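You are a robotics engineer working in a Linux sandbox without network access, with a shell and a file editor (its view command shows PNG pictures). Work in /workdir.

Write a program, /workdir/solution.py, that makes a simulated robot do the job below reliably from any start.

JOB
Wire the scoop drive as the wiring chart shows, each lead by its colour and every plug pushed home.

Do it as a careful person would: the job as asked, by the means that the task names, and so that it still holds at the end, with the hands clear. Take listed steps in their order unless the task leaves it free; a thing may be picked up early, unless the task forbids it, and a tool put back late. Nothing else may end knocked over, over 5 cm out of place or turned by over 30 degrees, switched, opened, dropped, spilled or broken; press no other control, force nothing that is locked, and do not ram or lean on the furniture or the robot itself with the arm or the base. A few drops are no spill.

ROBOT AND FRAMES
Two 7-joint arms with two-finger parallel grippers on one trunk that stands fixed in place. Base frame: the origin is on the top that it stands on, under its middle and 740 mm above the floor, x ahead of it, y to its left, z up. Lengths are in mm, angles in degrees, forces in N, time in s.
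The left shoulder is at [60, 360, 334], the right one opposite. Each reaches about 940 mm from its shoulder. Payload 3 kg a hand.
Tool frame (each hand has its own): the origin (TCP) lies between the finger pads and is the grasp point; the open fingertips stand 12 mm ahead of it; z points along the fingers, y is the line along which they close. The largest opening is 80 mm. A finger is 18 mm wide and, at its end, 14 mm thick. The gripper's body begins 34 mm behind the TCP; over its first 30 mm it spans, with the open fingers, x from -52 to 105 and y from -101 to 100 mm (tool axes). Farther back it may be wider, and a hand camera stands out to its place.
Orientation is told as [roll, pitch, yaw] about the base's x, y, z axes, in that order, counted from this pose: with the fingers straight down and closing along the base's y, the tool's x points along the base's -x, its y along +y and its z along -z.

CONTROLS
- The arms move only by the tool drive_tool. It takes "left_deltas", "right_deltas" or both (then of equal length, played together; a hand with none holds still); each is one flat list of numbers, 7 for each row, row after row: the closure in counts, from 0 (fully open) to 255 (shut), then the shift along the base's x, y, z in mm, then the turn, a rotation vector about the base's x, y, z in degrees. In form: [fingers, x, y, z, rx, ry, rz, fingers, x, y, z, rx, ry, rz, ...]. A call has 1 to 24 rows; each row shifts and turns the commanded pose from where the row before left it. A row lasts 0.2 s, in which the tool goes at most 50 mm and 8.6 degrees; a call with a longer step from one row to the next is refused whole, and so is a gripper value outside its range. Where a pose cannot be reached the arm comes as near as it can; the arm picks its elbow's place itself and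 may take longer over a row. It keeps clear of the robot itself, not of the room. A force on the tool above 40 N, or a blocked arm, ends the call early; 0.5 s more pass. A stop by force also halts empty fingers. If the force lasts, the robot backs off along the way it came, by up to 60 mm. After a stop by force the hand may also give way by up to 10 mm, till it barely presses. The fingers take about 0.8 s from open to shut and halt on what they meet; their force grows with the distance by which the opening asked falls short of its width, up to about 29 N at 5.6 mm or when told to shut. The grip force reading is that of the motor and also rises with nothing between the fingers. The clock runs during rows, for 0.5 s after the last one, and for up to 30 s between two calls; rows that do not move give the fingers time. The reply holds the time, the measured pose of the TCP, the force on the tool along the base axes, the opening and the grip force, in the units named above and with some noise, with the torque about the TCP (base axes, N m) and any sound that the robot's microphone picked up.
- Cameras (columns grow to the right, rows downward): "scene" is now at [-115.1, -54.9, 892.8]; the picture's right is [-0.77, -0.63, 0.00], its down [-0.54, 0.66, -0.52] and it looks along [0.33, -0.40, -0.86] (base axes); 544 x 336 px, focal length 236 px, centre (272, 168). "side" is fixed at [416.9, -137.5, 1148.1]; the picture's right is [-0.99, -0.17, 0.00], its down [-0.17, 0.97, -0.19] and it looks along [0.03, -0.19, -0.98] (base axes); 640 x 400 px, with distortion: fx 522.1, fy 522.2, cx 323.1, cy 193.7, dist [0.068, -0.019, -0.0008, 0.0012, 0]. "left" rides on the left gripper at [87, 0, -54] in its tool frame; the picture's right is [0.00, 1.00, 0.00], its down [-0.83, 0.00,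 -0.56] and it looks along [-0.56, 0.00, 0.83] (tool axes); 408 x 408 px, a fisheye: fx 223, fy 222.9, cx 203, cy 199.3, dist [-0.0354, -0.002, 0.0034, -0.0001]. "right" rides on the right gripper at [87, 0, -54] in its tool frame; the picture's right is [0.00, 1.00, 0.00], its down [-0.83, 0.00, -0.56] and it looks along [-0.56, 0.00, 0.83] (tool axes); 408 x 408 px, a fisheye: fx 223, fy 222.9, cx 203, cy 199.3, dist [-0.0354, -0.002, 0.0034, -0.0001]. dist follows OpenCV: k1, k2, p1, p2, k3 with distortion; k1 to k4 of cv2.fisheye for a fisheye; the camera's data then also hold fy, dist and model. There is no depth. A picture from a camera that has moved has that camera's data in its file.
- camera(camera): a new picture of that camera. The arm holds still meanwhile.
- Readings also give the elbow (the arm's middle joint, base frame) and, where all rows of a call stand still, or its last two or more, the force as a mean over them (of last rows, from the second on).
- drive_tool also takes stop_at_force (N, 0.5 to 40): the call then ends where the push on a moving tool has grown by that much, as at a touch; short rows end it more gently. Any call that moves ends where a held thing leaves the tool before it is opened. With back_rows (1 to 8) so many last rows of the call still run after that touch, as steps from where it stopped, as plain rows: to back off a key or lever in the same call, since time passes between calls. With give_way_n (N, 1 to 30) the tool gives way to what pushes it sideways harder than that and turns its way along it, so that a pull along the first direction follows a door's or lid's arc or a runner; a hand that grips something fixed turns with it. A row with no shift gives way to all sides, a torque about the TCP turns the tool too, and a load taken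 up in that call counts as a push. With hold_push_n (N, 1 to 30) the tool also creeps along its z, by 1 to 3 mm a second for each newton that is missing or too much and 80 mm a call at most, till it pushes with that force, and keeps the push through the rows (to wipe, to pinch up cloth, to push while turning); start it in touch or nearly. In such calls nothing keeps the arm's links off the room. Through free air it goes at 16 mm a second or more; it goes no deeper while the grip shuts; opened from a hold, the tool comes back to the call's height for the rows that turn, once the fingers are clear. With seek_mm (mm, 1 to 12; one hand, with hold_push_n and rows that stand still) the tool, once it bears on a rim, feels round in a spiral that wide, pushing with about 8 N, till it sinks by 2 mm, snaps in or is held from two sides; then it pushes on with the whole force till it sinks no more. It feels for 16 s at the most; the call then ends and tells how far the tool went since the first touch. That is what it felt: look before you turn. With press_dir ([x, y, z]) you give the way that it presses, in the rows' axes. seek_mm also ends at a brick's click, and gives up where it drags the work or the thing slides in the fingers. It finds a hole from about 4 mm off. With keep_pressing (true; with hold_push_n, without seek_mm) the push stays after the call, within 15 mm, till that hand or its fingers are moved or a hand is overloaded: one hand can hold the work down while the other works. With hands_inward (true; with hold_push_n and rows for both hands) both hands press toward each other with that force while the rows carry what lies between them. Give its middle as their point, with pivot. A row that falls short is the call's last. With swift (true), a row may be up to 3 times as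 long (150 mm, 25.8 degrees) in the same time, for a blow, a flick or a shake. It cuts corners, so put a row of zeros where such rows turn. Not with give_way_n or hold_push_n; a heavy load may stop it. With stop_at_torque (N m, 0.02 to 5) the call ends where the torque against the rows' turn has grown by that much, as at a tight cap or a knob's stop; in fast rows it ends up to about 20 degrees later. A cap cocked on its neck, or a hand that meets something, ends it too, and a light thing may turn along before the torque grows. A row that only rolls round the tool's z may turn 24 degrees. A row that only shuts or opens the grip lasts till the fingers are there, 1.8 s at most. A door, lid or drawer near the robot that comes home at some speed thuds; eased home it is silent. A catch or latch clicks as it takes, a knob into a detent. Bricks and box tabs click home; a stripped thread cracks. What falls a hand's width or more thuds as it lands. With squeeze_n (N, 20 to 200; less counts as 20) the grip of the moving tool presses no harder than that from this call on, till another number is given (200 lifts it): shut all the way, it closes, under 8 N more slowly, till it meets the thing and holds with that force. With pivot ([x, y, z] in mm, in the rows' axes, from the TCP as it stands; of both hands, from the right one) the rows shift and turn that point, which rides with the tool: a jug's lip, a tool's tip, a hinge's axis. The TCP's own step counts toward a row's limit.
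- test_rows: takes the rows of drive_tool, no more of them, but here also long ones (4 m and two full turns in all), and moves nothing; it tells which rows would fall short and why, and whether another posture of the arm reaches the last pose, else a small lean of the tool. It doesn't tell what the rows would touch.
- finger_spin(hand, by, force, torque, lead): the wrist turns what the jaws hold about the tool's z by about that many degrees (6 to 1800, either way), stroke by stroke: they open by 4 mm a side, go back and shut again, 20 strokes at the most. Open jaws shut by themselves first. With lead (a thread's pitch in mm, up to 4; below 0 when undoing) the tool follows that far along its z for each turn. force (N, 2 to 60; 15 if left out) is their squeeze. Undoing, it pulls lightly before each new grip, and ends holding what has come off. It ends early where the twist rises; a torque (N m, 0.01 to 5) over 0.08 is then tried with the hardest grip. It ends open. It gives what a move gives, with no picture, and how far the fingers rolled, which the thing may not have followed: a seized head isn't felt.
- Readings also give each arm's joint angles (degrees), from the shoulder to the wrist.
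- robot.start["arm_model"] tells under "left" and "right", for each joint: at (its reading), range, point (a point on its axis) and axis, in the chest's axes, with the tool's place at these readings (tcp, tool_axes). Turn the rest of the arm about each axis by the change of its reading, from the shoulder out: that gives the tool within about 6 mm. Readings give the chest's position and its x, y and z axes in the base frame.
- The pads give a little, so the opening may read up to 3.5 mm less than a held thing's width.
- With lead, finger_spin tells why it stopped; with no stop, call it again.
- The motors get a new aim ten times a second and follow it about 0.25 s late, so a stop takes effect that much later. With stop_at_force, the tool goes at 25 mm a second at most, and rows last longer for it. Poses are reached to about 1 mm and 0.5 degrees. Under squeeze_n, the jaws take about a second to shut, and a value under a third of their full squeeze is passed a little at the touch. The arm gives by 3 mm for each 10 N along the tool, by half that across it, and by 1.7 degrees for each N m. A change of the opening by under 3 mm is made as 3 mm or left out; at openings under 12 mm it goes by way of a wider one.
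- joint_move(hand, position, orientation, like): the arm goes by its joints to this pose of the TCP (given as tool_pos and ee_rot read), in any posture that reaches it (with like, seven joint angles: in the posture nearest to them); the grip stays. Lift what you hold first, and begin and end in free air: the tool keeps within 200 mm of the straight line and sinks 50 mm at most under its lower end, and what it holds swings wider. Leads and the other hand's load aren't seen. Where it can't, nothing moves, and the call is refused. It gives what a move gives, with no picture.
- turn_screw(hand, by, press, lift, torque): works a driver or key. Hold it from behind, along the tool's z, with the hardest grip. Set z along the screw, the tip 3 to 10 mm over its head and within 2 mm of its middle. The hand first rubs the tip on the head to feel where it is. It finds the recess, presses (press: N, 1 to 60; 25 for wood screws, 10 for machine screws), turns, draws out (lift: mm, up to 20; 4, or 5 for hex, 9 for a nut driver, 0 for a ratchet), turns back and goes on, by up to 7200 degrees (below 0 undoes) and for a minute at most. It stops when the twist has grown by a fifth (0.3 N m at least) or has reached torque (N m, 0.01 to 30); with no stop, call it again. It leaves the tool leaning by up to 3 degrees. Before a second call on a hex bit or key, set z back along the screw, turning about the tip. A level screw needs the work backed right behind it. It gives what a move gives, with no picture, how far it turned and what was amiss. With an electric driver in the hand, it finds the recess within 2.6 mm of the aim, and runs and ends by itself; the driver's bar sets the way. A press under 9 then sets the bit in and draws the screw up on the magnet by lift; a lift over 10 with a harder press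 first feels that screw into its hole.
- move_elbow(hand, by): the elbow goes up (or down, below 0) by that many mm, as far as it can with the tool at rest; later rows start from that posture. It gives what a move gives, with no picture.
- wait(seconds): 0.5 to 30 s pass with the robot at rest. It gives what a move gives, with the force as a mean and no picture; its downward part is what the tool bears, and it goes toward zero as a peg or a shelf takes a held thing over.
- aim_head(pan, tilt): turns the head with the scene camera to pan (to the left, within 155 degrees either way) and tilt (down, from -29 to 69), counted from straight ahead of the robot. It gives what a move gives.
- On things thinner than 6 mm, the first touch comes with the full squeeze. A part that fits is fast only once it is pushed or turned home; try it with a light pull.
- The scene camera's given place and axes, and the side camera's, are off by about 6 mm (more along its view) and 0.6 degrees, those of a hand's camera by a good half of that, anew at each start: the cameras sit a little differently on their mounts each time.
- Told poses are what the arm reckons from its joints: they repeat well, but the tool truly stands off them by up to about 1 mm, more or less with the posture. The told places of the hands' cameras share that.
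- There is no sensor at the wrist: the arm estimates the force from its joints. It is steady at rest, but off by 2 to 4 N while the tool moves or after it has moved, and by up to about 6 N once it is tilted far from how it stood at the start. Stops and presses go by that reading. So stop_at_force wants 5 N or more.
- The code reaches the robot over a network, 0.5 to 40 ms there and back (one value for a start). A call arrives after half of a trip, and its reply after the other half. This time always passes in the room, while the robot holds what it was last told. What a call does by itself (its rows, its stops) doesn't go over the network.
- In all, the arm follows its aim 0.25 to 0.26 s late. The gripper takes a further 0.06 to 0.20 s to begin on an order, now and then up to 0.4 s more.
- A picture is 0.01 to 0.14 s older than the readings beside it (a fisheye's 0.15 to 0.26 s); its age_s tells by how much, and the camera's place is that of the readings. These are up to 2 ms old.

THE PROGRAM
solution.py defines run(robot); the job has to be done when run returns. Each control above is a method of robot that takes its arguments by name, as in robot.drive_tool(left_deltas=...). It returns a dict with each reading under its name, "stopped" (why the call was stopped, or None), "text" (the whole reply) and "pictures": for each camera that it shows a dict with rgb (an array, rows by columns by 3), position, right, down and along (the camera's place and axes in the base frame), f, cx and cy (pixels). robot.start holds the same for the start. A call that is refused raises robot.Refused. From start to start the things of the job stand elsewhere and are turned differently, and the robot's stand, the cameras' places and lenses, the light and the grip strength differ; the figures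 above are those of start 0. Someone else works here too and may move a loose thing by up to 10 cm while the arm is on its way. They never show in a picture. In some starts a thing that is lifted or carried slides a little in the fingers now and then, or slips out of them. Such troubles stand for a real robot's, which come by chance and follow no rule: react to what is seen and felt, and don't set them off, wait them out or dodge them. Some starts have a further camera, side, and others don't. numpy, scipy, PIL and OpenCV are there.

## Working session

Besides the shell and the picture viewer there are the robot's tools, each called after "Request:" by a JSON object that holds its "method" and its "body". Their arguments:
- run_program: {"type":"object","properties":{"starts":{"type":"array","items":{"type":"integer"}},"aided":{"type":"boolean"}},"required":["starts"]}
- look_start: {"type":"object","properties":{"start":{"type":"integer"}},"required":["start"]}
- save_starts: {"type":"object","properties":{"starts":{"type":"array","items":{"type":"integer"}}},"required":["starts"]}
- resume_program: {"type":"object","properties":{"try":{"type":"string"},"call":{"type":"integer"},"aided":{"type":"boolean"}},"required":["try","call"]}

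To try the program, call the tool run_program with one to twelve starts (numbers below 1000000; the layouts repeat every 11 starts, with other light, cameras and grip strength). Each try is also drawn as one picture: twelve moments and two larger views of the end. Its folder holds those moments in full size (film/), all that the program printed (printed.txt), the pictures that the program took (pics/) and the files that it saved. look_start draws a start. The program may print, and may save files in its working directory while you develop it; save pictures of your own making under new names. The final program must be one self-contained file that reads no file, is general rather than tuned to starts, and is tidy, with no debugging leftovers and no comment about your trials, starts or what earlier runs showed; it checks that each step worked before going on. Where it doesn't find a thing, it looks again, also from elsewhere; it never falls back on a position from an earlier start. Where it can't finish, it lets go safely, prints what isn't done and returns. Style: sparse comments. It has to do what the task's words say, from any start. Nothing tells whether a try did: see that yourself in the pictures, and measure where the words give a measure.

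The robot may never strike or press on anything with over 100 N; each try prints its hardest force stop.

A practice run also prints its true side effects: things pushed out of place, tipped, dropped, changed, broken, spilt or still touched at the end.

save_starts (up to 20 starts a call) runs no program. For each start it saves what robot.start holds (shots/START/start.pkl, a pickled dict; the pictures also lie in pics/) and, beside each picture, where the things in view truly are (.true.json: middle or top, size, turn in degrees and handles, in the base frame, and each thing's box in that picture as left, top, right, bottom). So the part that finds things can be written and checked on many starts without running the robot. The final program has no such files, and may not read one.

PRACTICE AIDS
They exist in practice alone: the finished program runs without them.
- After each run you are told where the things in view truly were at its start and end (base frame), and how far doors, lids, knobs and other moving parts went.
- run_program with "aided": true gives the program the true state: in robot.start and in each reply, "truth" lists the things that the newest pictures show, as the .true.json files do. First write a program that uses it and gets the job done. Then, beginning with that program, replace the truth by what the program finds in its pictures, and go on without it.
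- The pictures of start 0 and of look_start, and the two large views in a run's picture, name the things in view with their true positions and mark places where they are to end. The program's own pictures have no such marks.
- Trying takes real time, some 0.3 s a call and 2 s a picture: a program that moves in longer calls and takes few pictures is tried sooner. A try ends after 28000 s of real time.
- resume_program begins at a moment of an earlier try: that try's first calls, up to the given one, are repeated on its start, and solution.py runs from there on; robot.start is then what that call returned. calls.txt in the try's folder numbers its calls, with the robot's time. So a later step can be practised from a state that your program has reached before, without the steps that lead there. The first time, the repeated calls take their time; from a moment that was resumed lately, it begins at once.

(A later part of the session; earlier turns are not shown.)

Request:
{"method": "run_program", "body": {"starts": [300,301,302,303,304,305,306,307,308,309,310,311]}}

```text
start 300: the program ran to its end; ended at 666 s after 361 calls; force stops 0; side effects: none; picture: runs/058_start300/film.png
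truly, at the start (base frame, mm): red lead middle [149.0, -214.0, 5.0]; red plug middle [-9.0, -205.0, 7.0], turned 88.0 degrees; red plug middle [305.0, -214.0, 7.0], turned -92.0 degrees; orange lead middle [276.0, -245.0, 3.0]; orange plug middle [127.0, -197.0, 7.0], turned 72.0 degrees; orange plug middle [425.0, -294.0, 7.0], turned -108.0 degrees; black lead middle [739.0, -240.0, 3.0]; black plug middle [556.0, -257.0, 6.0], turned 92.0 degrees; black plug middle [918.0, -205.0, 6.0], turned -77.0 degrees; green lead middle [601.0, -279.0, 3.0]; green plug middle [420.0, -231.0, 6.0], turned 75.0 degrees; green plug middle [781.0, -328.0, 6.0], turned -105.0 degrees; blue lead middle [429.0, -367.0, 3.0]; blue plug middle [201.0, -371.0, 7.0], turned 91.0 degrees; blue plug middle [658.0, -362.0, 7.0], turned -89.0 degrees; wiring chart middle [518.0, 38.0, 140.0], turned 0.0 degrees
truly, at the end (base frame, mm): red lead middle [205.0, -247.0, 26.0]; red plug middle [140.0, -164.0, 34.0], turned 0.0 degrees; red plug middle [252.0, -164.0, 34.0], turned 0.0 degrees; orange lead middle [357.0, -247.0, 22.0]; orange plug middle [318.0, -164.0, 34.0], turned 0.0 degrees; orange plug middle [415.0, -164.0, 33.0], turned 0.0 degrees; black lead middle [569.0, -249.0, 18.0]; black plug middle [465.0, -163.0, 34.0], turned 0.0 degrees; black plug middle [662.0, -163.0, 34.0], turned 0.0 degrees; green lead middle [616.0, -249.0, 20.0]; green plug middle [515.0, -164.0, 34.0], turned 0.0 degrees; green plug middle [728.0, -164.0, 34.0], turned 0.0 degrees; blue lead middle [707.0, -263.0, 17.0]; blue plug middle [565.0, -162.0, 34.0], turned 0.0 degrees; blue plug middle [840.0, -162.0, 34.0], turned 0.0 degrees; wiring chart middle [518.0, 38.0, 140.0], turned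 0.0 degrees
truly, parts that move: stapler arm turns from 0 (shut) to 9 (open) degrees: -0 at the start, -0 to -0 on the way, -0 at the end

start 301: the program ran to its end; ended at 712 s after 384 calls; force stops 0; side effects: none; picture: runs/058_start301/film.png
truly, at the start (base frame, mm): red lead middle [155.0, -218.0, 3.0]; red plug middle [-1.0, -204.0, 7.0], turned 85.0 degrees; red plug middle [311.0, -232.0, 7.0], turned -95.0 degrees; orange lead middle [295.0, -206.0, 3.0]; orange plug middle [140.0, -182.0, 7.0], turned 81.0 degrees; orange plug middle [450.0, -229.0, 7.0], turned -99.0 degrees; black lead middle [706.0, -210.0, 3.0]; black plug middle [524.0, -214.0, 6.0], turned 91.0 degrees; black plug middle [889.0, -206.0, 6.0], turned -89.0 degrees; green lead middle [645.0, -357.0, 4.0]; green plug middle [463.0, -321.0, 6.0], turned 80.0 degrees; green plug middle [825.0, -402.0, 6.0], turned -105.0 degrees; blue lead middle [444.0, -360.0, 3.0]; blue plug middle [219.0, -398.0, 7.0], turned 101.0 degrees; blue plug middle [663.0, -304.0, 7.0], turned -74.0 degrees; wiring chart middle [490.0, 34.0, 140.0], turned 0.0 degrees
truly, at the end (base frame, mm): red lead middle [206.0, -247.0, 27.0]; red plug middle [252.0, -164.0, 35.0], turned 0.0 degrees; orange lead middle [360.0, -248.0, 24.0]; orange plug middle [319.0, -165.0, 34.0], turned 1.0 degrees; orange plug middle [415.0, -164.0, 34.0], turned 0.0 degrees; black lead middle [569.0, -249.0, 18.0]; black plug middle [465.0, -163.0, 34.0], turned 0.0 degrees; black plug middle [662.0, -163.0, 34.0], turned 0.0 degrees; green lead middle [616.0, -249.0, 20.0]; green plug middle [515.0, -164.0, 34.0], turned 0.0 degrees; green plug middle [728.0, -164.0, 34.0], turned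 0.0 degrees; blue lead middle [707.0, -263.0, 17.0]; blue plug middle [565.0, -162.0, 34.0], turned 0.0 degrees; blue plug middle [840.0, -162.0, 34.0], turned 0.0 degrees; wiring chart middle [490.0, 34.0, 140.0], turned 0.0 degrees; mailer leaflet middle [490.0, 236.0, 133.0], turned -180.0 degrees
truly, parts that move: stapler arm turns from 0 (shut) to 9 (open) degrees: -0 at the start, -0 to -0 on the way, -0 at the end

start 302: the program ran to its end; ended at 638 s after 341 calls; force stops 0; side effects: none; picture: runs/058_start302/film.png
truly, at the start (base frame, mm): red lead middle [317.0, -265.0, 3.0]; red plug middle [166.0, -308.0, 7.0], turned 106.0 degrees; red plug middle [468.0, -223.0, 7.0], turned -74.0 degrees; orange lead middle [262.0, -187.0, 3.0]; orange plug middle [106.0, -193.0, 7.0], turned 92.0 degrees; orange plug middle [419.0, -181.0, 7.0], turned -88.0 degrees; black lead middle [627.0, -354.0, 3.0]; black plug middle [444.0, -347.0, 6.0], turned 88.0 degrees; black plug middle [810.0, -363.0, 6.0], turned -93.0 degrees; green lead middle [742.0, -323.0, 4.0]; green plug middle [563.0, -372.0, 6.0], turned 105.0 degrees; green plug middle [922.0, -275.0, 6.0], turned -75.0 degrees; blue lead middle [421.0, -386.0, 3.0]; blue plug middle [193.0, -393.0, 7.0], turned 92.0 degrees; blue plug middle [649.0, -379.0, 7.0], turned -88.0 degrees; wiring chart middle [490.0, 34.0, 140.0], turned 0.0 degrees
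truly, at the end (base frame, mm): red lead middle [206.0, -247.0, 23.0]; red plug middle [140.0, -164.0, 34.0], turned 0.0 degrees; red plug middle [252.0, -164.0, 33.0], turned 0.0 degrees; orange lead middle [360.0, -248.0, 24.0]; orange plug middle [319.0, -164.0, 34.0], turned 1.0 degrees; orange plug middle [415.0, -164.0, 35.0], turned 0.0 degrees; black lead middle [569.0, -249.0, 19.0]; black plug middle [465.0, -163.0, 34.0], turned 0.0 degrees; black plug middle [662.0, -163.0, 34.0], turned 0.0 degrees; green lead middle [615.0, -248.0, 19.0]; green plug middle [515.0, -164.0, 34.0], turned 0.0 degrees; green plug middle [728.0, -164.0, 34.0], turned 0.0 degrees; blue lead middle [706.0, -263.0, 17.0]; blue plug middle [565.0, -162.0, 34.0], turned 0.0 degrees; blue plug middle [840.0, -162.0, 34.0], turned 0.0 degrees; wiring chart middle [490.0, 34.0, 140.0], turned 0.0 degrees
truly, parts that move: stapler arm turns from 0 (shut) to 9 (open) degrees: -0 at the start, -0 to -0 on the way, -0 at the end

start 303: the program ran to its end; ended at 667 s after 359 calls; force stops 0; side effects: none; picture: runs/058_start303/film.png
truly, at the start (base frame, mm): red lead middle [337.0, -374.0, 3.0]; red plug middle [181.0, -389.0, 7.0], turned 96.0 degrees; red plug middle [493.0, -358.0, 7.0], turned -84.0 degrees; orange lead middle [297.0, -218.0, 3.0]; orange plug middle [145.0, -254.0, 7.0], turned 103.0 degrees; orange plug middle [450.0, -182.0, 7.0], turned -77.0 degrees; black lead middle [743.0, -238.0, 3.0]; black plug middle [562.0, -264.0, 6.0], turned 98.0 degrees; black plug middle [924.0, -213.0, 6.0], turned -82.0 degrees; green lead middle [678.0, -307.0, 3.0]; green plug middle [492.0, -307.0, 6.0], turned 90.0 degrees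; green plug middle [865.0, -307.0, 6.0], turned -90.0 degrees; blue lead middle [538.0, -409.0, 3.0]; blue plug middle [310.0, -400.0, 7.0], turned 88.0 degrees; blue plug middle [766.0, -418.0, 7.0], turned -92.0 degrees; wiring chart middle [490.0, 34.0, 140.0], turned 0.0 degrees
truly, at the end (base frame, mm): red lead middle [206.0, -247.0, 24.0]; red plug middle [252.0, -164.0, 34.0], turned 0.0 degrees; orange lead middle [357.0, -248.0, 25.0]; orange plug middle [318.0, -164.0, 34.0], turned 0.0 degrees; orange plug middle [415.0, -164.0, 34.0], turned 0.0 degrees; black lead middle [568.0, -249.0, 18.0]; black plug middle [465.0, -163.0, 34.0], turned 0.0 degrees; black plug middle [662.0, -163.0, 34.0], turned 0.0 degrees; green lead middle [616.0, -249.0, 20.0]; green plug middle [515.0, -164.0, 34.0], turned 0.0 degrees; green plug middle [728.0, -164.0, 34.0], turned 0.0 degrees; blue lead middle [707.0, -263.0, 17.0]; blue plug middle [565.0, -162.0, 34.0], turned 0.0 degrees; blue plug middle [840.0, -162.0, 34.0], turned 0.0 degrees; wiring chart middle [490.0, 34.0, 140.0], turned 0.0 degrees; mailer leaflet middle [490.0, 236.0, 133.0], turned -180.0 degrees
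truly, parts that move: stapler arm turns from 0 (shut) to 9 (open) degrees: -0 at the start, -0 to -0 on the way, -0 at the end

start 304: the program ran to its end; ended at 638 s after 343 calls; force stops 0; side effects: none; picture: runs/058_start304/film.png
truly, at the start (base frame, mm): red lead middle [355.0, -390.0, 5.0]; red plug middle [199.0, -375.0, 7.0], turned 82.0 degrees; red plug middle [510.0, -418.0, 7.0], turned -98.0 degrees; orange lead middle [341.0, -207.0, 3.0]; orange plug middle [185.0, -192.0, 7.0], turned 85.0 degrees; orange plug middle [497.0, -222.0, 7.0], turned -95.0 degrees; black lead middle [624.0, -271.0, 3.0]; black plug middle [441.0, -259.0, 6.0], turned 86.0 degrees; black plug middle [806.0, -284.0, 6.0], turned -94.0 degrees; green lead middle [657.0, -191.0, 3.0]; green plug middle [471.0, -187.0, 6.0], turned 89.0 degrees; green plug middle [844.0, -195.0, 6.0], turned -91.0 degrees; blue lead middle [494.0, -401.0, 3.0]; blue plug middle [266.0, -386.0, 7.0], turned 86.0 degrees; blue plug middle [722.0, -415.0, 7.0], turned -94.0 degrees; wiring chart middle [490.0, 34.0, 140.0], turned 0.0 degrees
truly, at the end (base frame, mm): red lead middle [209.0, -248.0, 26.0]; red plug middle [140.0, -164.0, 34.0], turned 0.0 degrees; red plug middle [252.0, -164.0, 34.0], turned 0.0 degrees; orange lead middle [357.0, -248.0, 25.0]; orange plug middle [318.0, -164.0, 34.0], turned 0.0 degrees; orange plug middle [415.0, -164.0, 34.0], turned 0.0 degrees; black lead middle [569.0, -249.0, 17.0]; black plug middle [465.0, -163.0, 34.0], turned 0.0 degrees; black plug middle [662.0, -163.0, 34.0], turned 0.0 degrees; green lead middle [616.0, -249.0, 20.0]; green plug middle [515.0, -164.0, 34.0], turned 0.0 degrees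; green plug middle [728.0, -164.0, 34.0], turned 0.0 degrees; blue lead middle [707.0, -263.0, 17.0]; blue plug middle [565.0, -162.0, 34.0], turned 0.0 degrees; blue plug middle [840.0, -162.0, 34.0], turned 0.0 degrees; wiring chart middle [490.0, 34.0, 140.0], turned 0.0 degrees
truly, parts that move: stapler arm turns from 0 (shut) to 9 (open) degrees: -0 at the start, -0 to -0 on the way, -0 at the end

start 305: the program ran to its end; ended at 725 s after 371 calls; force stops 0; side effects: none; picture: runs/058_start305/film.png
truly, at the start (base frame, mm): red lead middle [167.0, -197.0, 3.0]; red plug middle [9.0, -203.0, 7.0], turned 92.0 degrees; red plug middle [324.0, -197.0, 7.0], turned -93.0 degrees; orange lead middle [241.0, -249.0, 4.0]; orange plug middle [106.0, -181.0, 11.0], turned 52.0 degrees; orange plug middle [395.0, -260.0, 7.0], turned -81.0 degrees; black lead middle [702.0, -258.0, 3.0]; black plug middle [519.0, -259.0, 6.0], turned 90.0 degrees; black plug middle [885.0, -258.0, 6.0], turned -90.0 degrees; green lead middle [636.0, -361.0, 3.0]; green plug middle [452.0, -332.0, 6.0], turned 81.0 degrees; green plug middle [821.0, -389.0, 6.0], turned -99.0 degrees; blue lead middle [473.0, -371.0, 3.0]; blue plug middle [245.0, -355.0, 7.0], turned 86.0 degrees; blue plug middle [701.0, -387.0, 7.0], turned -94.0 degrees; wiring chart middle [490.0, 34.0, 140.0], turned 0.0 degrees
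truly, at the end (base frame, mm): red lead middle [205.0, -247.0, 25.0]; red plug middle [140.0, -164.0, 34.0], turned -1.0 degrees; red plug middle [252.0, -164.0, 34.0], turned 0.0 degrees; orange lead middle [358.0, -248.0, 23.0]; orange plug middle [318.0, -164.0, 34.0], turned 0.0 degrees; orange plug middle [415.0, -164.0, 34.0], turned 0.0 degrees; black lead middle [569.0, -249.0, 18.0]; black plug middle [465.0, -163.0, 34.0], turned 0.0 degrees; black plug middle [662.0, -163.0, 34.0], turned 0.0 degrees; green lead middle [616.0, -249.0, 20.0]; green plug middle [515.0, -164.0, 33.0], turned 0.0 degrees; green plug middle [728.0, -164.0, 34.0], turned -1.0 degrees; blue lead middle [707.0, -263.0, 17.0]; blue plug middle [565.0, -162.0, 34.0], turned 0.0 degrees; blue plug middle [840.0, -162.0, 34.0], turned 0.0 degrees; wiring chart middle [490.0, 34.0, 140.0], turned 0.0 degrees
truly, parts that move: stapler arm turns from 0 (shut) to 9 (open) degrees: -0 at the start, -0 to -0 on the way, -0 at the end

start 306: the program ran to its end; ended at 587 s after 329 calls; force stops 0; side effects: none; picture: runs/058_start306/film.png
truly, at the start (base frame, mm): red lead middle [184.0, -250.0, 3.0]; red plug middle [32.0, -212.0, 7.0], turned 76.0 degrees; red plug middle [336.0, -289.0, 7.0], turned -104.0 degrees; orange lead middle [277.0, -238.0, 3.0]; orange plug middle [122.0, -215.0, 7.0], turned 82.0 degrees; orange plug middle [432.0, -260.0, 7.0], turned -98.0 degrees; black lead middle [630.0, -272.0, 3.0]; black plug middle [451.0, -312.0, 6.0], turned 103.0 degrees; black plug middle [808.0, -231.0, 6.0], turned -77.0 degrees; green lead middle [743.0, -297.0, 3.0]; green plug middle [557.0, -305.0, 6.0], turned 92.0 degrees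; green plug middle [930.0, -290.0, 6.0], turned -88.0 degrees; blue lead middle [564.0, -387.0, 3.0]; blue plug middle [336.0, -406.0, 7.0], turned 95.0 degrees; blue plug middle [792.0, -369.0, 7.0], turned -85.0 degrees; wiring chart middle [490.0, 34.0, 140.0], turned 0.0 degrees
truly, at the end (base frame, mm): red lead middle [205.0, -247.0, 26.0]; red plug middle [140.0, -164.0, 34.0], turned 0.0 degrees; red plug middle [252.0, -164.0, 34.0], turned -1.0 degrees; orange lead middle [357.0, -248.0, 27.0]; orange plug middle [318.0, -164.0, 34.0], turned 0.0 degrees; orange plug middle [415.0, -165.0, 35.0], turned 0.0 degrees; black lead middle [569.0, -249.0, 18.0]; black plug middle [465.0, -163.0, 34.0], turned 0.0 degrees; black plug middle [662.0, -163.0, 34.0], turned 0.0 degrees; green lead middle [616.0, -249.0, 21.0]; green plug middle [515.0, -164.0, 34.0], turned 0.0 degrees; green plug middle [728.0, -164.0, 34.0], turned 0.0 degrees; blue lead middle [707.0, -263.0, 17.0]; blue plug middle [565.0, -162.0, 34.0], turned 0.0 degrees; blue plug middle [840.0, -162.0, 34.0], turned 0.0 degrees; wiring chart middle [490.0, 34.0, 140.0], turned 0.0 degrees
truly, parts that move: stapler arm turns from 0 (shut) to 9 (open) degrees: -0 at the start, -0 to -0 on the way, -0 at the end

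start 307: the program ran to its end; ended at 784 s after 429 calls; force stops 0; side effects: none; picture: runs/058_start307/film.png
truly, at the start (base frame, mm): red lead middle [146.0, -203.0, 5.0]; red plug middle [-11.0, -181.0, 7.0], turned 85.0 degrees; red plug middle [301.0, -210.0, 7.0], turned -95.0 degrees; orange lead middle [282.0, -247.0, 3.0]; orange plug middle [135.0, -191.0, 7.0], turned 69.0 degrees; orange plug middle [429.0, -302.0, 7.0], turned -111.0 degrees; black lead middle [588.0, -251.0, 3.0]; black plug middle [405.0, -249.0, 6.0], turned 89.0 degrees; black plug middle [771.0, -253.0, 6.0], turned -91.0 degrees; green lead middle [723.0, -314.0, 3.0]; green plug middle [541.0, -354.0, 6.0], turned 103.0 degrees; green plug middle [905.0, -273.0, 6.0], turned -77.0 degrees; blue lead middle [564.0, -390.0, 3.0]; blue plug middle [336.0, -368.0, 7.0], turned 84.0 degrees; blue plug middle [791.0, -413.0, 7.0], turned -96.0 degrees; wiring chart middle [495.0, 35.0, 140.0], turned 1.0 degrees
truly, at the end (base frame, mm): red lead middle [205.0, -247.0, 25.0]; red plug middle [140.0, -164.0, 34.0], turned 0.0 degrees; red plug middle [252.0, -164.0, 34.0], turned 0.0 degrees; orange lead middle [358.0, -248.0, 23.0]; orange plug middle [318.0, -164.0, 34.0], turned 0.0 degrees; orange plug middle [415.0, -164.0, 33.0], turned 0.0 degrees; black lead middle [569.0, -249.0, 18.0]; black plug middle [465.0, -163.0, 34.0], turned 0.0 degrees; black plug middle [662.0, -163.0, 34.0], turned 0.0 degrees; green lead middle [616.0, -249.0, 22.0]; green plug middle [515.0, -164.0, 34.0], turned 0.0 degrees; green plug middle [728.0, -164.0, 34.0], turned 0.0 degrees; blue lead middle [707.0, -263.0, 17.0]; blue plug middle [565.0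, -162.0, 34.0], turned 0.0 degrees; blue plug middle [840.0, -162.0, 34.0], turned 0.0 degrees; wiring chart middle [495.0, 35.0, 140.0], turned 1.0 degrees
truly, parts that move: stapler arm turns from 0 (shut) to 9 (open) degrees: -0 at the start, -0 to -0 on the way, -0 at the end

start 308: the program ran to its end; ended at 602 s after 329 calls; force stops 0; side effects: none; picture: runs/058_start308/film.png
truly, at the start (base frame, mm): red lead middle [143.0, -237.0, 4.0]; red plug middle [-13.0, -255.0, 7.0], turned 99.0 degrees; red plug middle [297.0, -208.0, 7.0], turned -81.0 degrees; orange lead middle [240.0, -240.0, 3.0]; orange plug middle [85.0, -225.0, 7.0], turned 84.0 degrees; orange plug middle [397.0, -256.0, 7.0], turned -96.0 degrees; black lead middle [650.0, -241.0, 3.0]; black plug middle [472.0, -196.0, 6.0], turned 76.0 degrees; black plug middle [827.0, -286.0, 6.0], turned -104.0 degrees; green lead middle [729.0, -311.0, 3.0]; green plug middle [543.0, -320.0, 6.0], turned 93.0 degrees; green plug middle [916.0, -301.0, 6.0], turned -87.0 degrees; blue lead middle [459.0, -407.0, 3.0]; blue plug middle [231.0, -396.0, 7.0], turned 87.0 degrees; blue plug middle [687.0, -418.0, 7.0], turned -93.0 degrees; wiring chart middle [496.0, 33.0, 140.0], turned 0.0 degrees
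truly, at the end (base frame, mm): red lead middle [204.0, -247.0, 26.0]; red plug middle [140.0, -164.0, 34.0], turned 0.0 degrees; red plug middle [252.0, -164.0, 34.0], turned 0.0 degrees; orange lead middle [357.0, -248.0, 24.0]; orange plug middle [318.0, -164.0, 34.0], turned 0.0 degrees; orange plug middle [415.0, -164.0, 34.0], turned 0.0 degrees; black lead middle [569.0, -249.0, 18.0]; black plug middle [465.0, -163.0, 34.0], turned 0.0 degrees; black plug middle [662.0, -163.0, 34.0], turned 0.0 degrees; green lead middle [616.0, -249.0, 21.0]; green plug middle [515.0, -164.0, 34.0], turned 0.0 degrees; green plug middle [728.0, -164.0, 34.0], turned 0.0 degrees; blue lead middle [707.0, -263.0, 17.0]; blue plug middle [565.0, -162.0, 34.0], turned 0.0 degrees; blue plug middle [840.0, -162.0, 34.0], turned 0.0 degrees; wiring chart middle [496.0, 33.0, 140.0], turned 0.0 degrees
truly, parts that move: stapler arm turns from 0 (shut) to 9 (open) degrees: -0 at the start, -0 to -0 on the way, -0 at the end

start 309: the program ran to its end; ended at 1036 s after 585 calls; force stops 1, the hardest at 40 N; side effects: none; picture: runs/058_start309/film.png
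truly, at the start (base frame, mm): red lead middle [356.0, -360.0, 3.0]; red plug middle [207.0, -410.0, 7.0], turned 109.0 degrees; red plug middle [504.0, -310.0, 7.0], turned -71.0 degrees; orange lead middle [450.0, -243.0, 3.0]; orange plug middle [297.0, -274.0, 7.0], turned 102.0 degrees; orange plug middle [604.0, -211.0, 7.0], turned -78.0 degrees; black lead middle [670.0, -196.0, 3.0]; black plug middle [488.0, -212.0, 6.0], turned 95.0 degrees; black plug middle [852.0, -181.0, 6.0], turned -85.0 degrees; green lead middle [725.0, -285.0, 3.0]; green plug middle [541.0, -259.0, 6.0], turned 82.0 degrees; green plug middle [910.0, -310.0, 6.0], turned -98.0 degrees; blue lead middle [602.0, -378.0, 3.0]; blue plug middle [375.0, -398.0, 7.0], turned 95.0 degrees; blue plug middle [830.0, -359.0, 7.0], turned -85.0 degrees; wiring chart middle [512.0, 37.0, 140.0], turned 1.0 degrees
truly, at the end (base frame, mm): red lead middle [256.0, -247.0, 28.0]; red plug middle [190.0, -164.0, 35.0], turned 0.0 degrees; red plug middle [302.0, -164.0, 34.0], turned 0.0 degrees; orange lead middle [407.0, -248.0, 25.0]; orange plug middle [368.0, -164.0, 34.0], turned 0.0 degrees; orange plug middle [465.0, -164.0, 34.0], turned 0.0 degrees; black lead middle [618.0, -249.0, 18.0]; black plug middle [515.0, -163.0, 34.0], turned 0.0 degrees; black plug middle [712.0, -163.0, 34.0], turned 0.0 degrees; green lead middle [666.0, -249.0, 20.0]; green plug middle [565.0, -164.0, 34.0], turned 0.0 degrees; green plug middle [778.0, -164.0, 34.0], turned 0.0 degrees; blue lead middle [757.0, -263.0, 17.0]; blue plug middle [615.0, -162.0, 34.0], turned 0.0 degrees; blue plug middle [890.0, -162.0, 34.0], turned 0.0 degrees; wiring chart middle [512.0, 37.0, 140.0], turned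 1.0 degrees
truly, parts that move: stapler arm turns from 0 (shut) to 9 (open) degrees: -0 at the start, -0 to -0 on the way, -0 at the end

start 310: the program ran to its end; ended at 702 s after 373 calls; force stops 0; side effects: none; picture: runs/058_start310/film.png
truly, at the start (base frame, mm): red lead middle [285.0, -449.0, 4.0]; red plug middle [129.0, -461.0, 7.0], turned 92.0 degrees; red plug middle [443.0, -456.0, 7.0], turned -94.0 degrees; orange lead middle [300.0, -263.0, 3.0]; orange plug middle [144.0, -273.0, 7.0], turned 94.0 degrees; orange plug middle [456.0, -250.0, 7.0], turned -85.0 degrees; black lead middle [672.0, -296.0, 7.0]; black plug middle [493.0, -269.0, 6.0], turned 72.0 degrees; black plug middle [849.0, -274.0, 7.0], turned -76.0 degrees; green lead middle [578.0, -329.0, 5.0]; green plug middle [395.0, -336.0, 6.0], turned 86.0 degrees; green plug middle [762.0, -310.0, 6.0], turned -87.0 degrees; blue lead middle [532.0, -448.0, 3.0]; blue plug middle [305.0, -464.0, 7.0], turned 93.0 degrees; blue plug middle [760.0, -438.0, 7.0], turned -86.0 degrees; wiring chart middle [490.0, -16.0, 140.0], turned 0.0 degrees
truly, at the end (base frame, mm): red lead middle [205.0, -297.0, 19.0]; red plug middle [141.0, -214.0, 34.0], turned 2.0 degrees; red plug middle [252.0, -214.0, 34.0], turned 0.0 degrees; orange lead middle [357.0, -298.0, 27.0]; orange plug middle [318.0, -215.0, 35.0], turned 0.0 degrees; orange plug middle [415.0, -214.0, 34.0], turned 0.0 degrees; black lead middle [569.0, -299.0, 18.0]; black plug middle [465.0, -213.0, 34.0], turned 0.0 degrees; black plug middle [662.0, -213.0, 34.0], turned 0.0 degrees; green lead middle [613.0, -298.0, 18.0]; green plug middle [515.0, -214.0, 34.0], turned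 0.0 degrees; green plug middle [728.0, -214.0, 34.0], turned 0.0 degrees; blue lead middle [707.0, -313.0, 17.0]; blue plug middle [565.0, -212.0, 34.0], turned 0.0 degrees; blue plug middle [840.0, -212.0, 34.0], turned 0.0 degrees; wiring chart middle [490.0, -16.0, 140.0], turned 0.0 degrees
truly, parts that move: stapler arm turns from 0 (shut) to 9 (open) degrees: -0 at the start, -0 to -0 on the way, -0 at the end

start 311: the program ran to its end; ended at 595 s after 319 calls; force stops 0; side effects: none; picture: runs/058_start311/film.png
truly, at the start (base frame, mm): red lead middle [149.0, -214.0, 5.0]; red plug middle [-9.0, -205.0, 7.0], turned 88.0 degrees; red plug middle [305.0, -214.0, 7.0], turned -92.0 degrees; orange lead middle [276.0, -245.0, 3.0]; orange plug middle [127.0, -197.0, 7.0], turned 72.0 degrees; orange plug middle [425.0, -294.0, 7.0], turned -108.0 degrees; black lead middle [738.0, -240.0, 3.0]; black plug middle [556.0, -257.0, 6.0], turned 92.0 degrees; black plug middle [918.0, -206.0, 6.0], turned -77.0 degrees; green lead middle [600.0, -279.0, 3.0]; green plug middle [420.0, -231.0, 6.0], turned 75.0 degrees; green plug middle [780.0, -328.0, 6.0], turned -105.0 degrees; blue lead middle [429.0, -367.0, 3.0]; blue plug middle [201.0, -371.0, 7.0], turned 91.0 degrees; blue plug middle [658.0, -363.0, 7.0], turned -89.0 degrees; wiring chart middle [518.0, 37.0, 140.0], turned 0.0 degrees
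truly, at the end (base frame, mm): red lead middle [204.0, -247.0, 27.0]; red plug middle [140.0, -164.0, 34.0], turned -1.0 degrees; red plug middle [252.0, -164.0, 34.0], turned 0.0 degrees; orange lead middle [358.0, -248.0, 23.0]; orange plug middle [318.0, -164.0, 34.0], turned 0.0 degrees; orange plug middle [415.0, -165.0, 33.0], turned 0.0 degrees; black lead middle [568.0, -249.0, 18.0]; black plug middle [465.0, -163.0, 34.0], turned 0.0 degrees; black plug middle [662.0, -163.0, 34.0], turned 0.0 degrees; green lead middle [616.0, -249.0, 21.0]; green plug middle [515.0, -165.0, 34.0], turned 0.0 degrees; green plug middle [728.0, -164.0, 34.0], turned 0.0 degrees; blue lead middle [707.0, -263.0, 17.0]; blue plug middle [565.0, -162.0, 34.0], turned 0.0 degrees; blue plug middle [840.0, -163.0, 34.0], turned 0.0 degrees; wiring chart middle [518.0, 37.0, 140.0], turned 0.0 degrees
truly, parts that move: stapler arm turns from 0 (shut) to 9 (open) degrees: -0 at the start, -0 to -0 on the way, -0 at the end
```

```bash
cd /workdir; for s in 300 301 302 303 304 305 306 307 308 309 310 311; do echo "== $s"; cat runs/058_start$s/printed.txt; done; ls runs/058_start301 runs/058_start301/film; grep -n "^def \|^class \|    def " solution.py | head -150
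```

```text
== 300
== 301
== 302
== 303
== 304
== 305
== 306
== 307
== 308
== 309
== 310
== 311
runs/058_start301:
calls.txt
film
film.png
pics
printed.txt
solution.py

runs/058_start301/film:
00_0s.png
01_30s.png
02_67s.png
03_96s.png
04_132s.png
05_178s.png
06_223s.png
07_288s.png
08_371s.png
09_462s.png
10_579s.png
11_712s.png
19:def turn(axes, angles):
23:def heading(yaw):
27:def bearing(vector):
31:def span(vector):
36:def wrap(angle, middle=0.0):
40:def frame(yaw, pitch=0.0, roll=0.0):
45:def box(xs, ys, zs):
49:def sample(image, uv, border=cv2.BORDER_REPLICATE):
54:def blur(image, sigma):
59:class Pose:
63:    def __matmul__(self, other):
66:    def inverse(self):
69:    def place(self, points):
72:    def shifted(self, by):
75:    def at_height(self, z):
79:def tool(pos, yaw, lean=0.0, roll=0.0):
89:class View:
92:    def __init__(self, picture, tcp, axes, opening, mount):
102:    def place(self):
105:    def project(self, points):
113:    def project_tool(self, points):
116:    def shows(self, point):
119:    def free(self, margin=2):
136:def pad_edges(opening):
149:def find_pad_edges(views):
172:def mount_prior(mount):
176:def calibrate(views):
181:    def misfit(guess):
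195:def ramp(value, low, high):
199:def tints(ratio):
214:class Row:
221:    def inward(self):
224:    def point(self, x, gap=0.0, z=0.0):
228:    def gap(self, points):
232:def face_picture(view, row, xs, zs):
238:def find_row(views):
242:    def agreement(row):
254:def table_depth(views, row):
268:def socket_match(view, row, xs, zs):
281:def sight_socket(view, row, x, z, bare=0.9):
291:def find_sockets(views, row, pad_misfit):
309:    def sockets(guess):
313:    def misfit(guess):
329:def ink_colour(absorbed):
338:def read_chart(view, row):
376:class Plug:
382:    def pos(self):
386:    def yaw(self):
390:def lying(colour, pos, yaw):
394:def outline(view, colour, pose):
420:def fit_plug(views, colour, pose, freedoms=ON_TABLE, steps=(1.5, 0.6, 0.25)):
446:def ground_ratio(rgb, weight, reach):
458:def fit_cable(view, colour, pose):
469:class Plan:
473:    def __init__(self, views, row):
496:    def read(self, layer, points):
502:    def add_nose(self, plug):
510:    def best_outline(self, colour, centre):
526:    def cable(self, plug, back):
532:    def tail(self, plug):
535:    def lies_over(self, colour, plug):
542:    def crosses(self, colour, plug):
548:    def overhangs(self, colour):
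552:    def strands(self, colour):
561:    def plugs(self, colour, most=2):
588:def sounds(reply):
592:class Arm:
593:    def __init__(self, robot, name):
600:    def read(self, reply):
609:    def yaw(self, pose):
612:    def rows(self, poses, step, swing):
630:    def deltas(self, rows):
633:    def drive(self, rows, **options):
637:    def still(self, count):
640:    def move(self, *poses, step=45.0, rest=0, opening=None, **options):
650:    def is_at(self, pose, tolerance):
654:    def reaches(self, *poses):
661:    def jump(self, pose):
675:    def is_swung(self):
678:    def straighten(self):
686:    def look(self):
710:class Grip:
718:    def tool(self, colour, clearance=OVER_CABLES):
735:class Socket:
745:    def grip(self):
751:    def hold(self):
756:    def is_far(self):
760:    def overshoot(self):
766:    def is_due(self):
769:    def unwound(self, yaw):
774:def trail(plug, path):
792:def rake_stroke(row, plug, goal):
801:class Move:
811:    def is_like(self, move):
815:class Planner:
818:    def __init__(self, plan, sockets):
832:    def margins(self, grip, pos, yaw):
844:    def fits(self, grip, pos, yaw):
847:    def middle_yaw(self, grip, pos):
851:    def litter(self, colour, pos):
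854:    def in_lane(self, colour, pos):
859:    def spoil(self, colour, pos):
862:    def draped(self, colour, start, end):
871:    def safety(self, pos):
876:    def blocks(self, colour, footprint):
879:    def prospect(self, socket, pos, yaw):
887:    def tethered_yaw(self, socket, pos):
892:    def tethered_spots(self, socket):
899:    def find_ends(self, colour):
907:    def insertion(self, plug, socket, other):
928:    def relocation(self, plug, socket, other, grip, needless):
950:    def resting_place(self, socket, other=None):
966:    def is_hemmed(self, plug, grip):
974:    def picks(self, plug, socket, other, grips=GRIP_COSTS):
989:    def in_loop(self, x, gap):
994:    def is_at_rim(self, plug):
1001:    def rakings(self, plug, socket, other):
1024:    def towings(self, colour):
1050:    def pins(self, colour):
1055:    def is_urgent(self, move):
1059:    def buried(self, move):
1065:    def makes_room(self, move):
1069:    def frees(self, move):
1072:    def moves(self, colour):
1099:class Setback(Exception):
1103:class Job:
1104:    def __init__(self, robot):
1114:    def go(self, *poses, **options):
1118:    def rise(self, z=TRAVEL):
1122:    def lower(self, pose, tolerance):
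1134:    def view_from(self, pose, **options):
1139:    def calibrate_camera(self, pose):
1148:    def use(self, hand):
1172:    def study(self):
1196:    def survey(self, effort):
1211:    def popped(self):
1214:    def inspect(self):
1246:    def look_closely(self, plug, hold, back):
1261:    def pick(self, plug, grip):
1277:    def level(self, colour):
1284:    def lift(self, plug):
1289:    def close_on(self, width, tolerance):
1296:    def holding(self, pose):
1300:    def carry(self, *poses, step=25.0, **options):
1308:    def release(self):
1314:    def aside(self, pose):
1318:    def lay_down(self, colour, spot, yaw):
1328:    def relocate(self, move):
1333:    def rake(self, move):
1342:        def fingers_at(gap):
```

View /workdir/runs/058_start301/film.png

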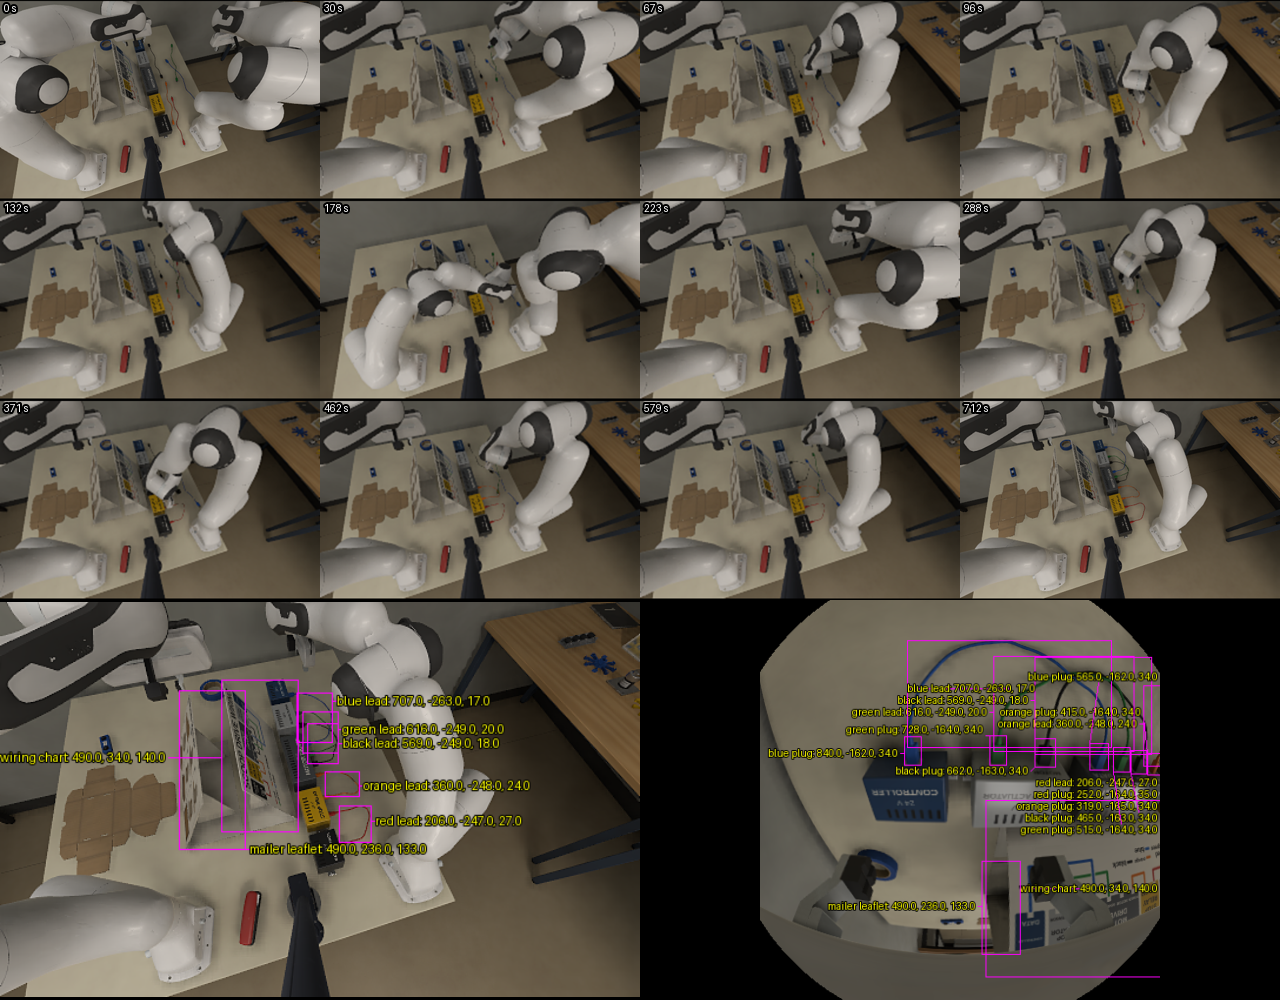

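View /workdir/runs/058_start303/film.png

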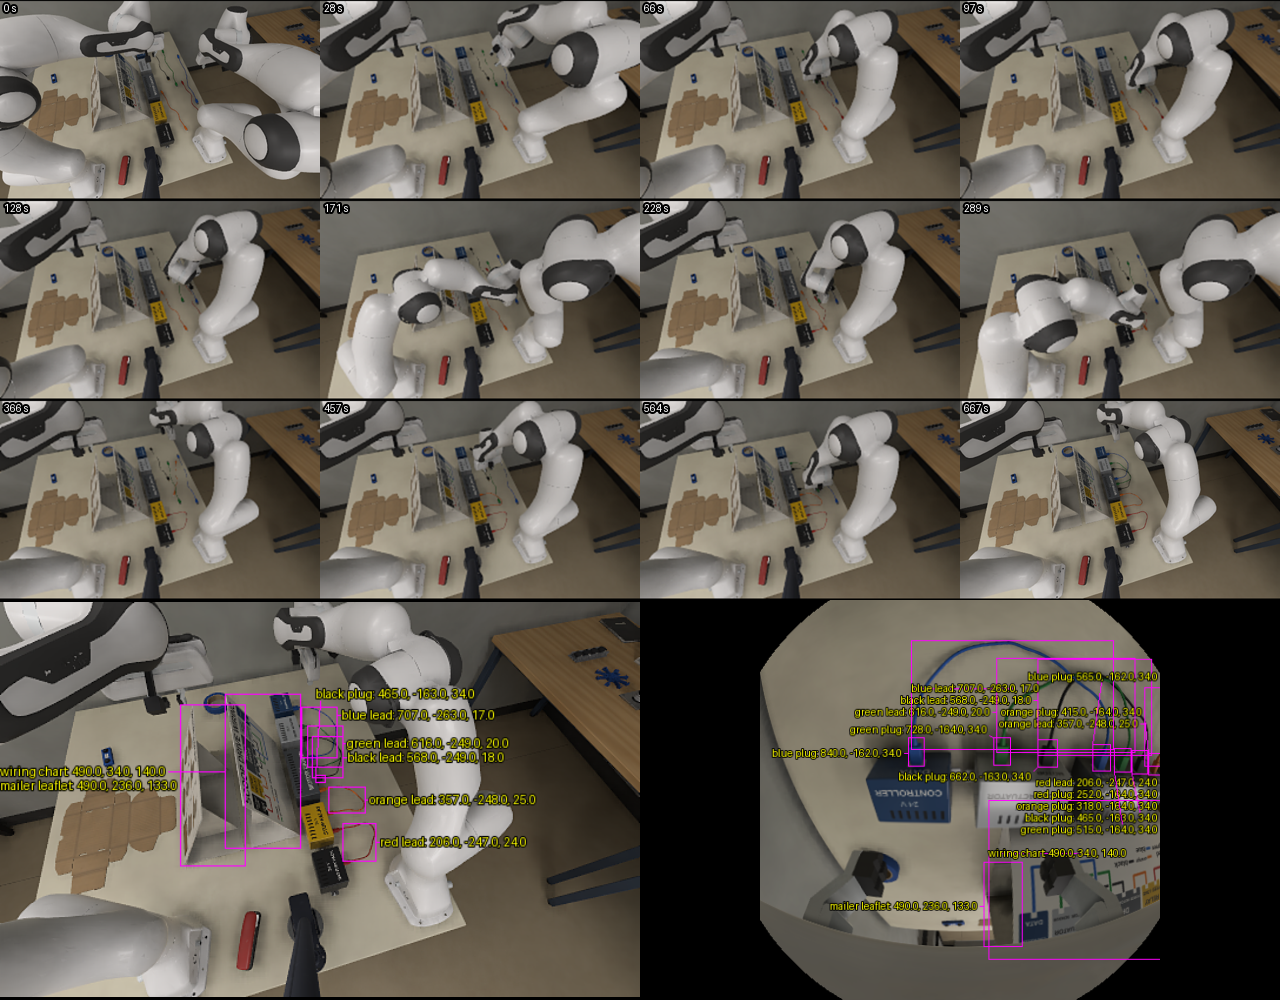

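```bash
cd /workdir; for s in 301 303; do ls runs/058_start$s/pics | grep png | tail -8; done; tail -15 runs/058_start301/calls.txt | cut -c1-200; echo; grep -n -i "force\|stop" runs/058_start309/calls.txt | grep -v "stop_at_force" | cut -c1-260 | head; sed -n 1196,1245p solution.py
```

```text
381_right.png
398_right.png
400_right.png
402_right.png
420_right.png
422_right.png
424_right.png
426_right.png
356_right.png
374_right.png
376_right.png
378_right.png
395_right.png
398_right.png
400_right.png
402_right.png
368 692.3 s drive_tool
369 693.2 s drive_tool
370 697.2 s drive_tool
371 698.5 s drive_tool
372 699.8 s drive_tool
373 700.6 s drive_tool
374 702.5 s drive_tool
375 702.5 s camera
376 704.1 s drive_tool
377 704.1 s camera
378 705.9 s drive_tool
379 705.9 s camera
380 707.6 s drive_tool
381 707.7 s camera
382 712.3 s drive_tool

    def survey(self, effort):
        """Map the table; with more effort from lower down, then with the left hand too."""
        views = []
        if effort >= 2:
            self.use("left")
            views += [self.view_from(tool(self.row.point(x, 100, 220), -90, -10), opening=0.0) for x in (330, 230)]
        self.use("right")
        stations = ((740, SURVEY, 5), (430, SURVEY, 10)) if effort == 0 else \
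            ((820, 170, -12), (680, 170, 0), (540, 170, 0), (400, 170, 20))
        for x, z, roll in stations:
            views.append(self.view_from(tool(self.row.point(x, 170, z), 90, -10, roll), opening=0.0))
            if z == SURVEY:
                self.arm.straighten()
        self.planner = Planner(Plan(views, self.row), self.sockets)

    def popped(self):
        return "pop" in self.left.heard | self.right.heard

    def inspect(self):
        """Look at every socket; gives those whose plug is in but may not be home, and how far it stands out."""
        row, popped = self.row, self.popped()
        self.left.heard.clear()
        self.right.heard.clear()
        self.use("right")
        views = [self.view_from(tool(row.point(x, 60, TRAVEL), 90, 5, roll), opening=80.0)
                 for x, roll in ((380, 20), (460, 0), (620, 0), (780, 0))]
        shorts = {}
        for socket in self.sockets:
            near = sorted(views, key=lambda v: (not v.shows(socket.pos), span(v.place - socket.pos)))[:2]
            home = Pose(socket.pos - BODY_HALF * row.inward, frame(row.yaw))
            plug = fit_plug(near, socket.colour, home, IN_SOCKET, (1.5, 1.0, 0.4))
            empty = any(sight_socket(view, row, *socket.pos[::2]) is not None for view in near)
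            if plug.score > (0.2 if socket.filled else 0.3):
                shorts[socket] = row.gap(plug.pos) - BODY_HALF
            elif socket.filled and (empty or popped):
                socket.filled, socket.twin.doubtful = False, True
        usual = np.median([0.0, *shorts.values()])
        for socket, short in shorts.items():
            if socket.twin.is_far and not socket.twin.filled and socket.twin not in shorts:
                socket.filled = False  # the far socket can only be served from this one
            socket.doubtful |= not socket.filled or (short - usual > 4.5 and not socket.mendings)
        if popped and not any(s.doubtful for s in self.sockets):
            for socket in sorted(shorts, key=shorts.get)[-2:]:
                socket.doubtful = True
        for socket in self.sockets:
            socket.doubtful &= socket.filled or socket in shorts
        return {s: max(shorts.get(s, usual) - usual, 0.0) for s in self.sockets if s.doubtful and s.mendings < 3}

    # ---- handling
```

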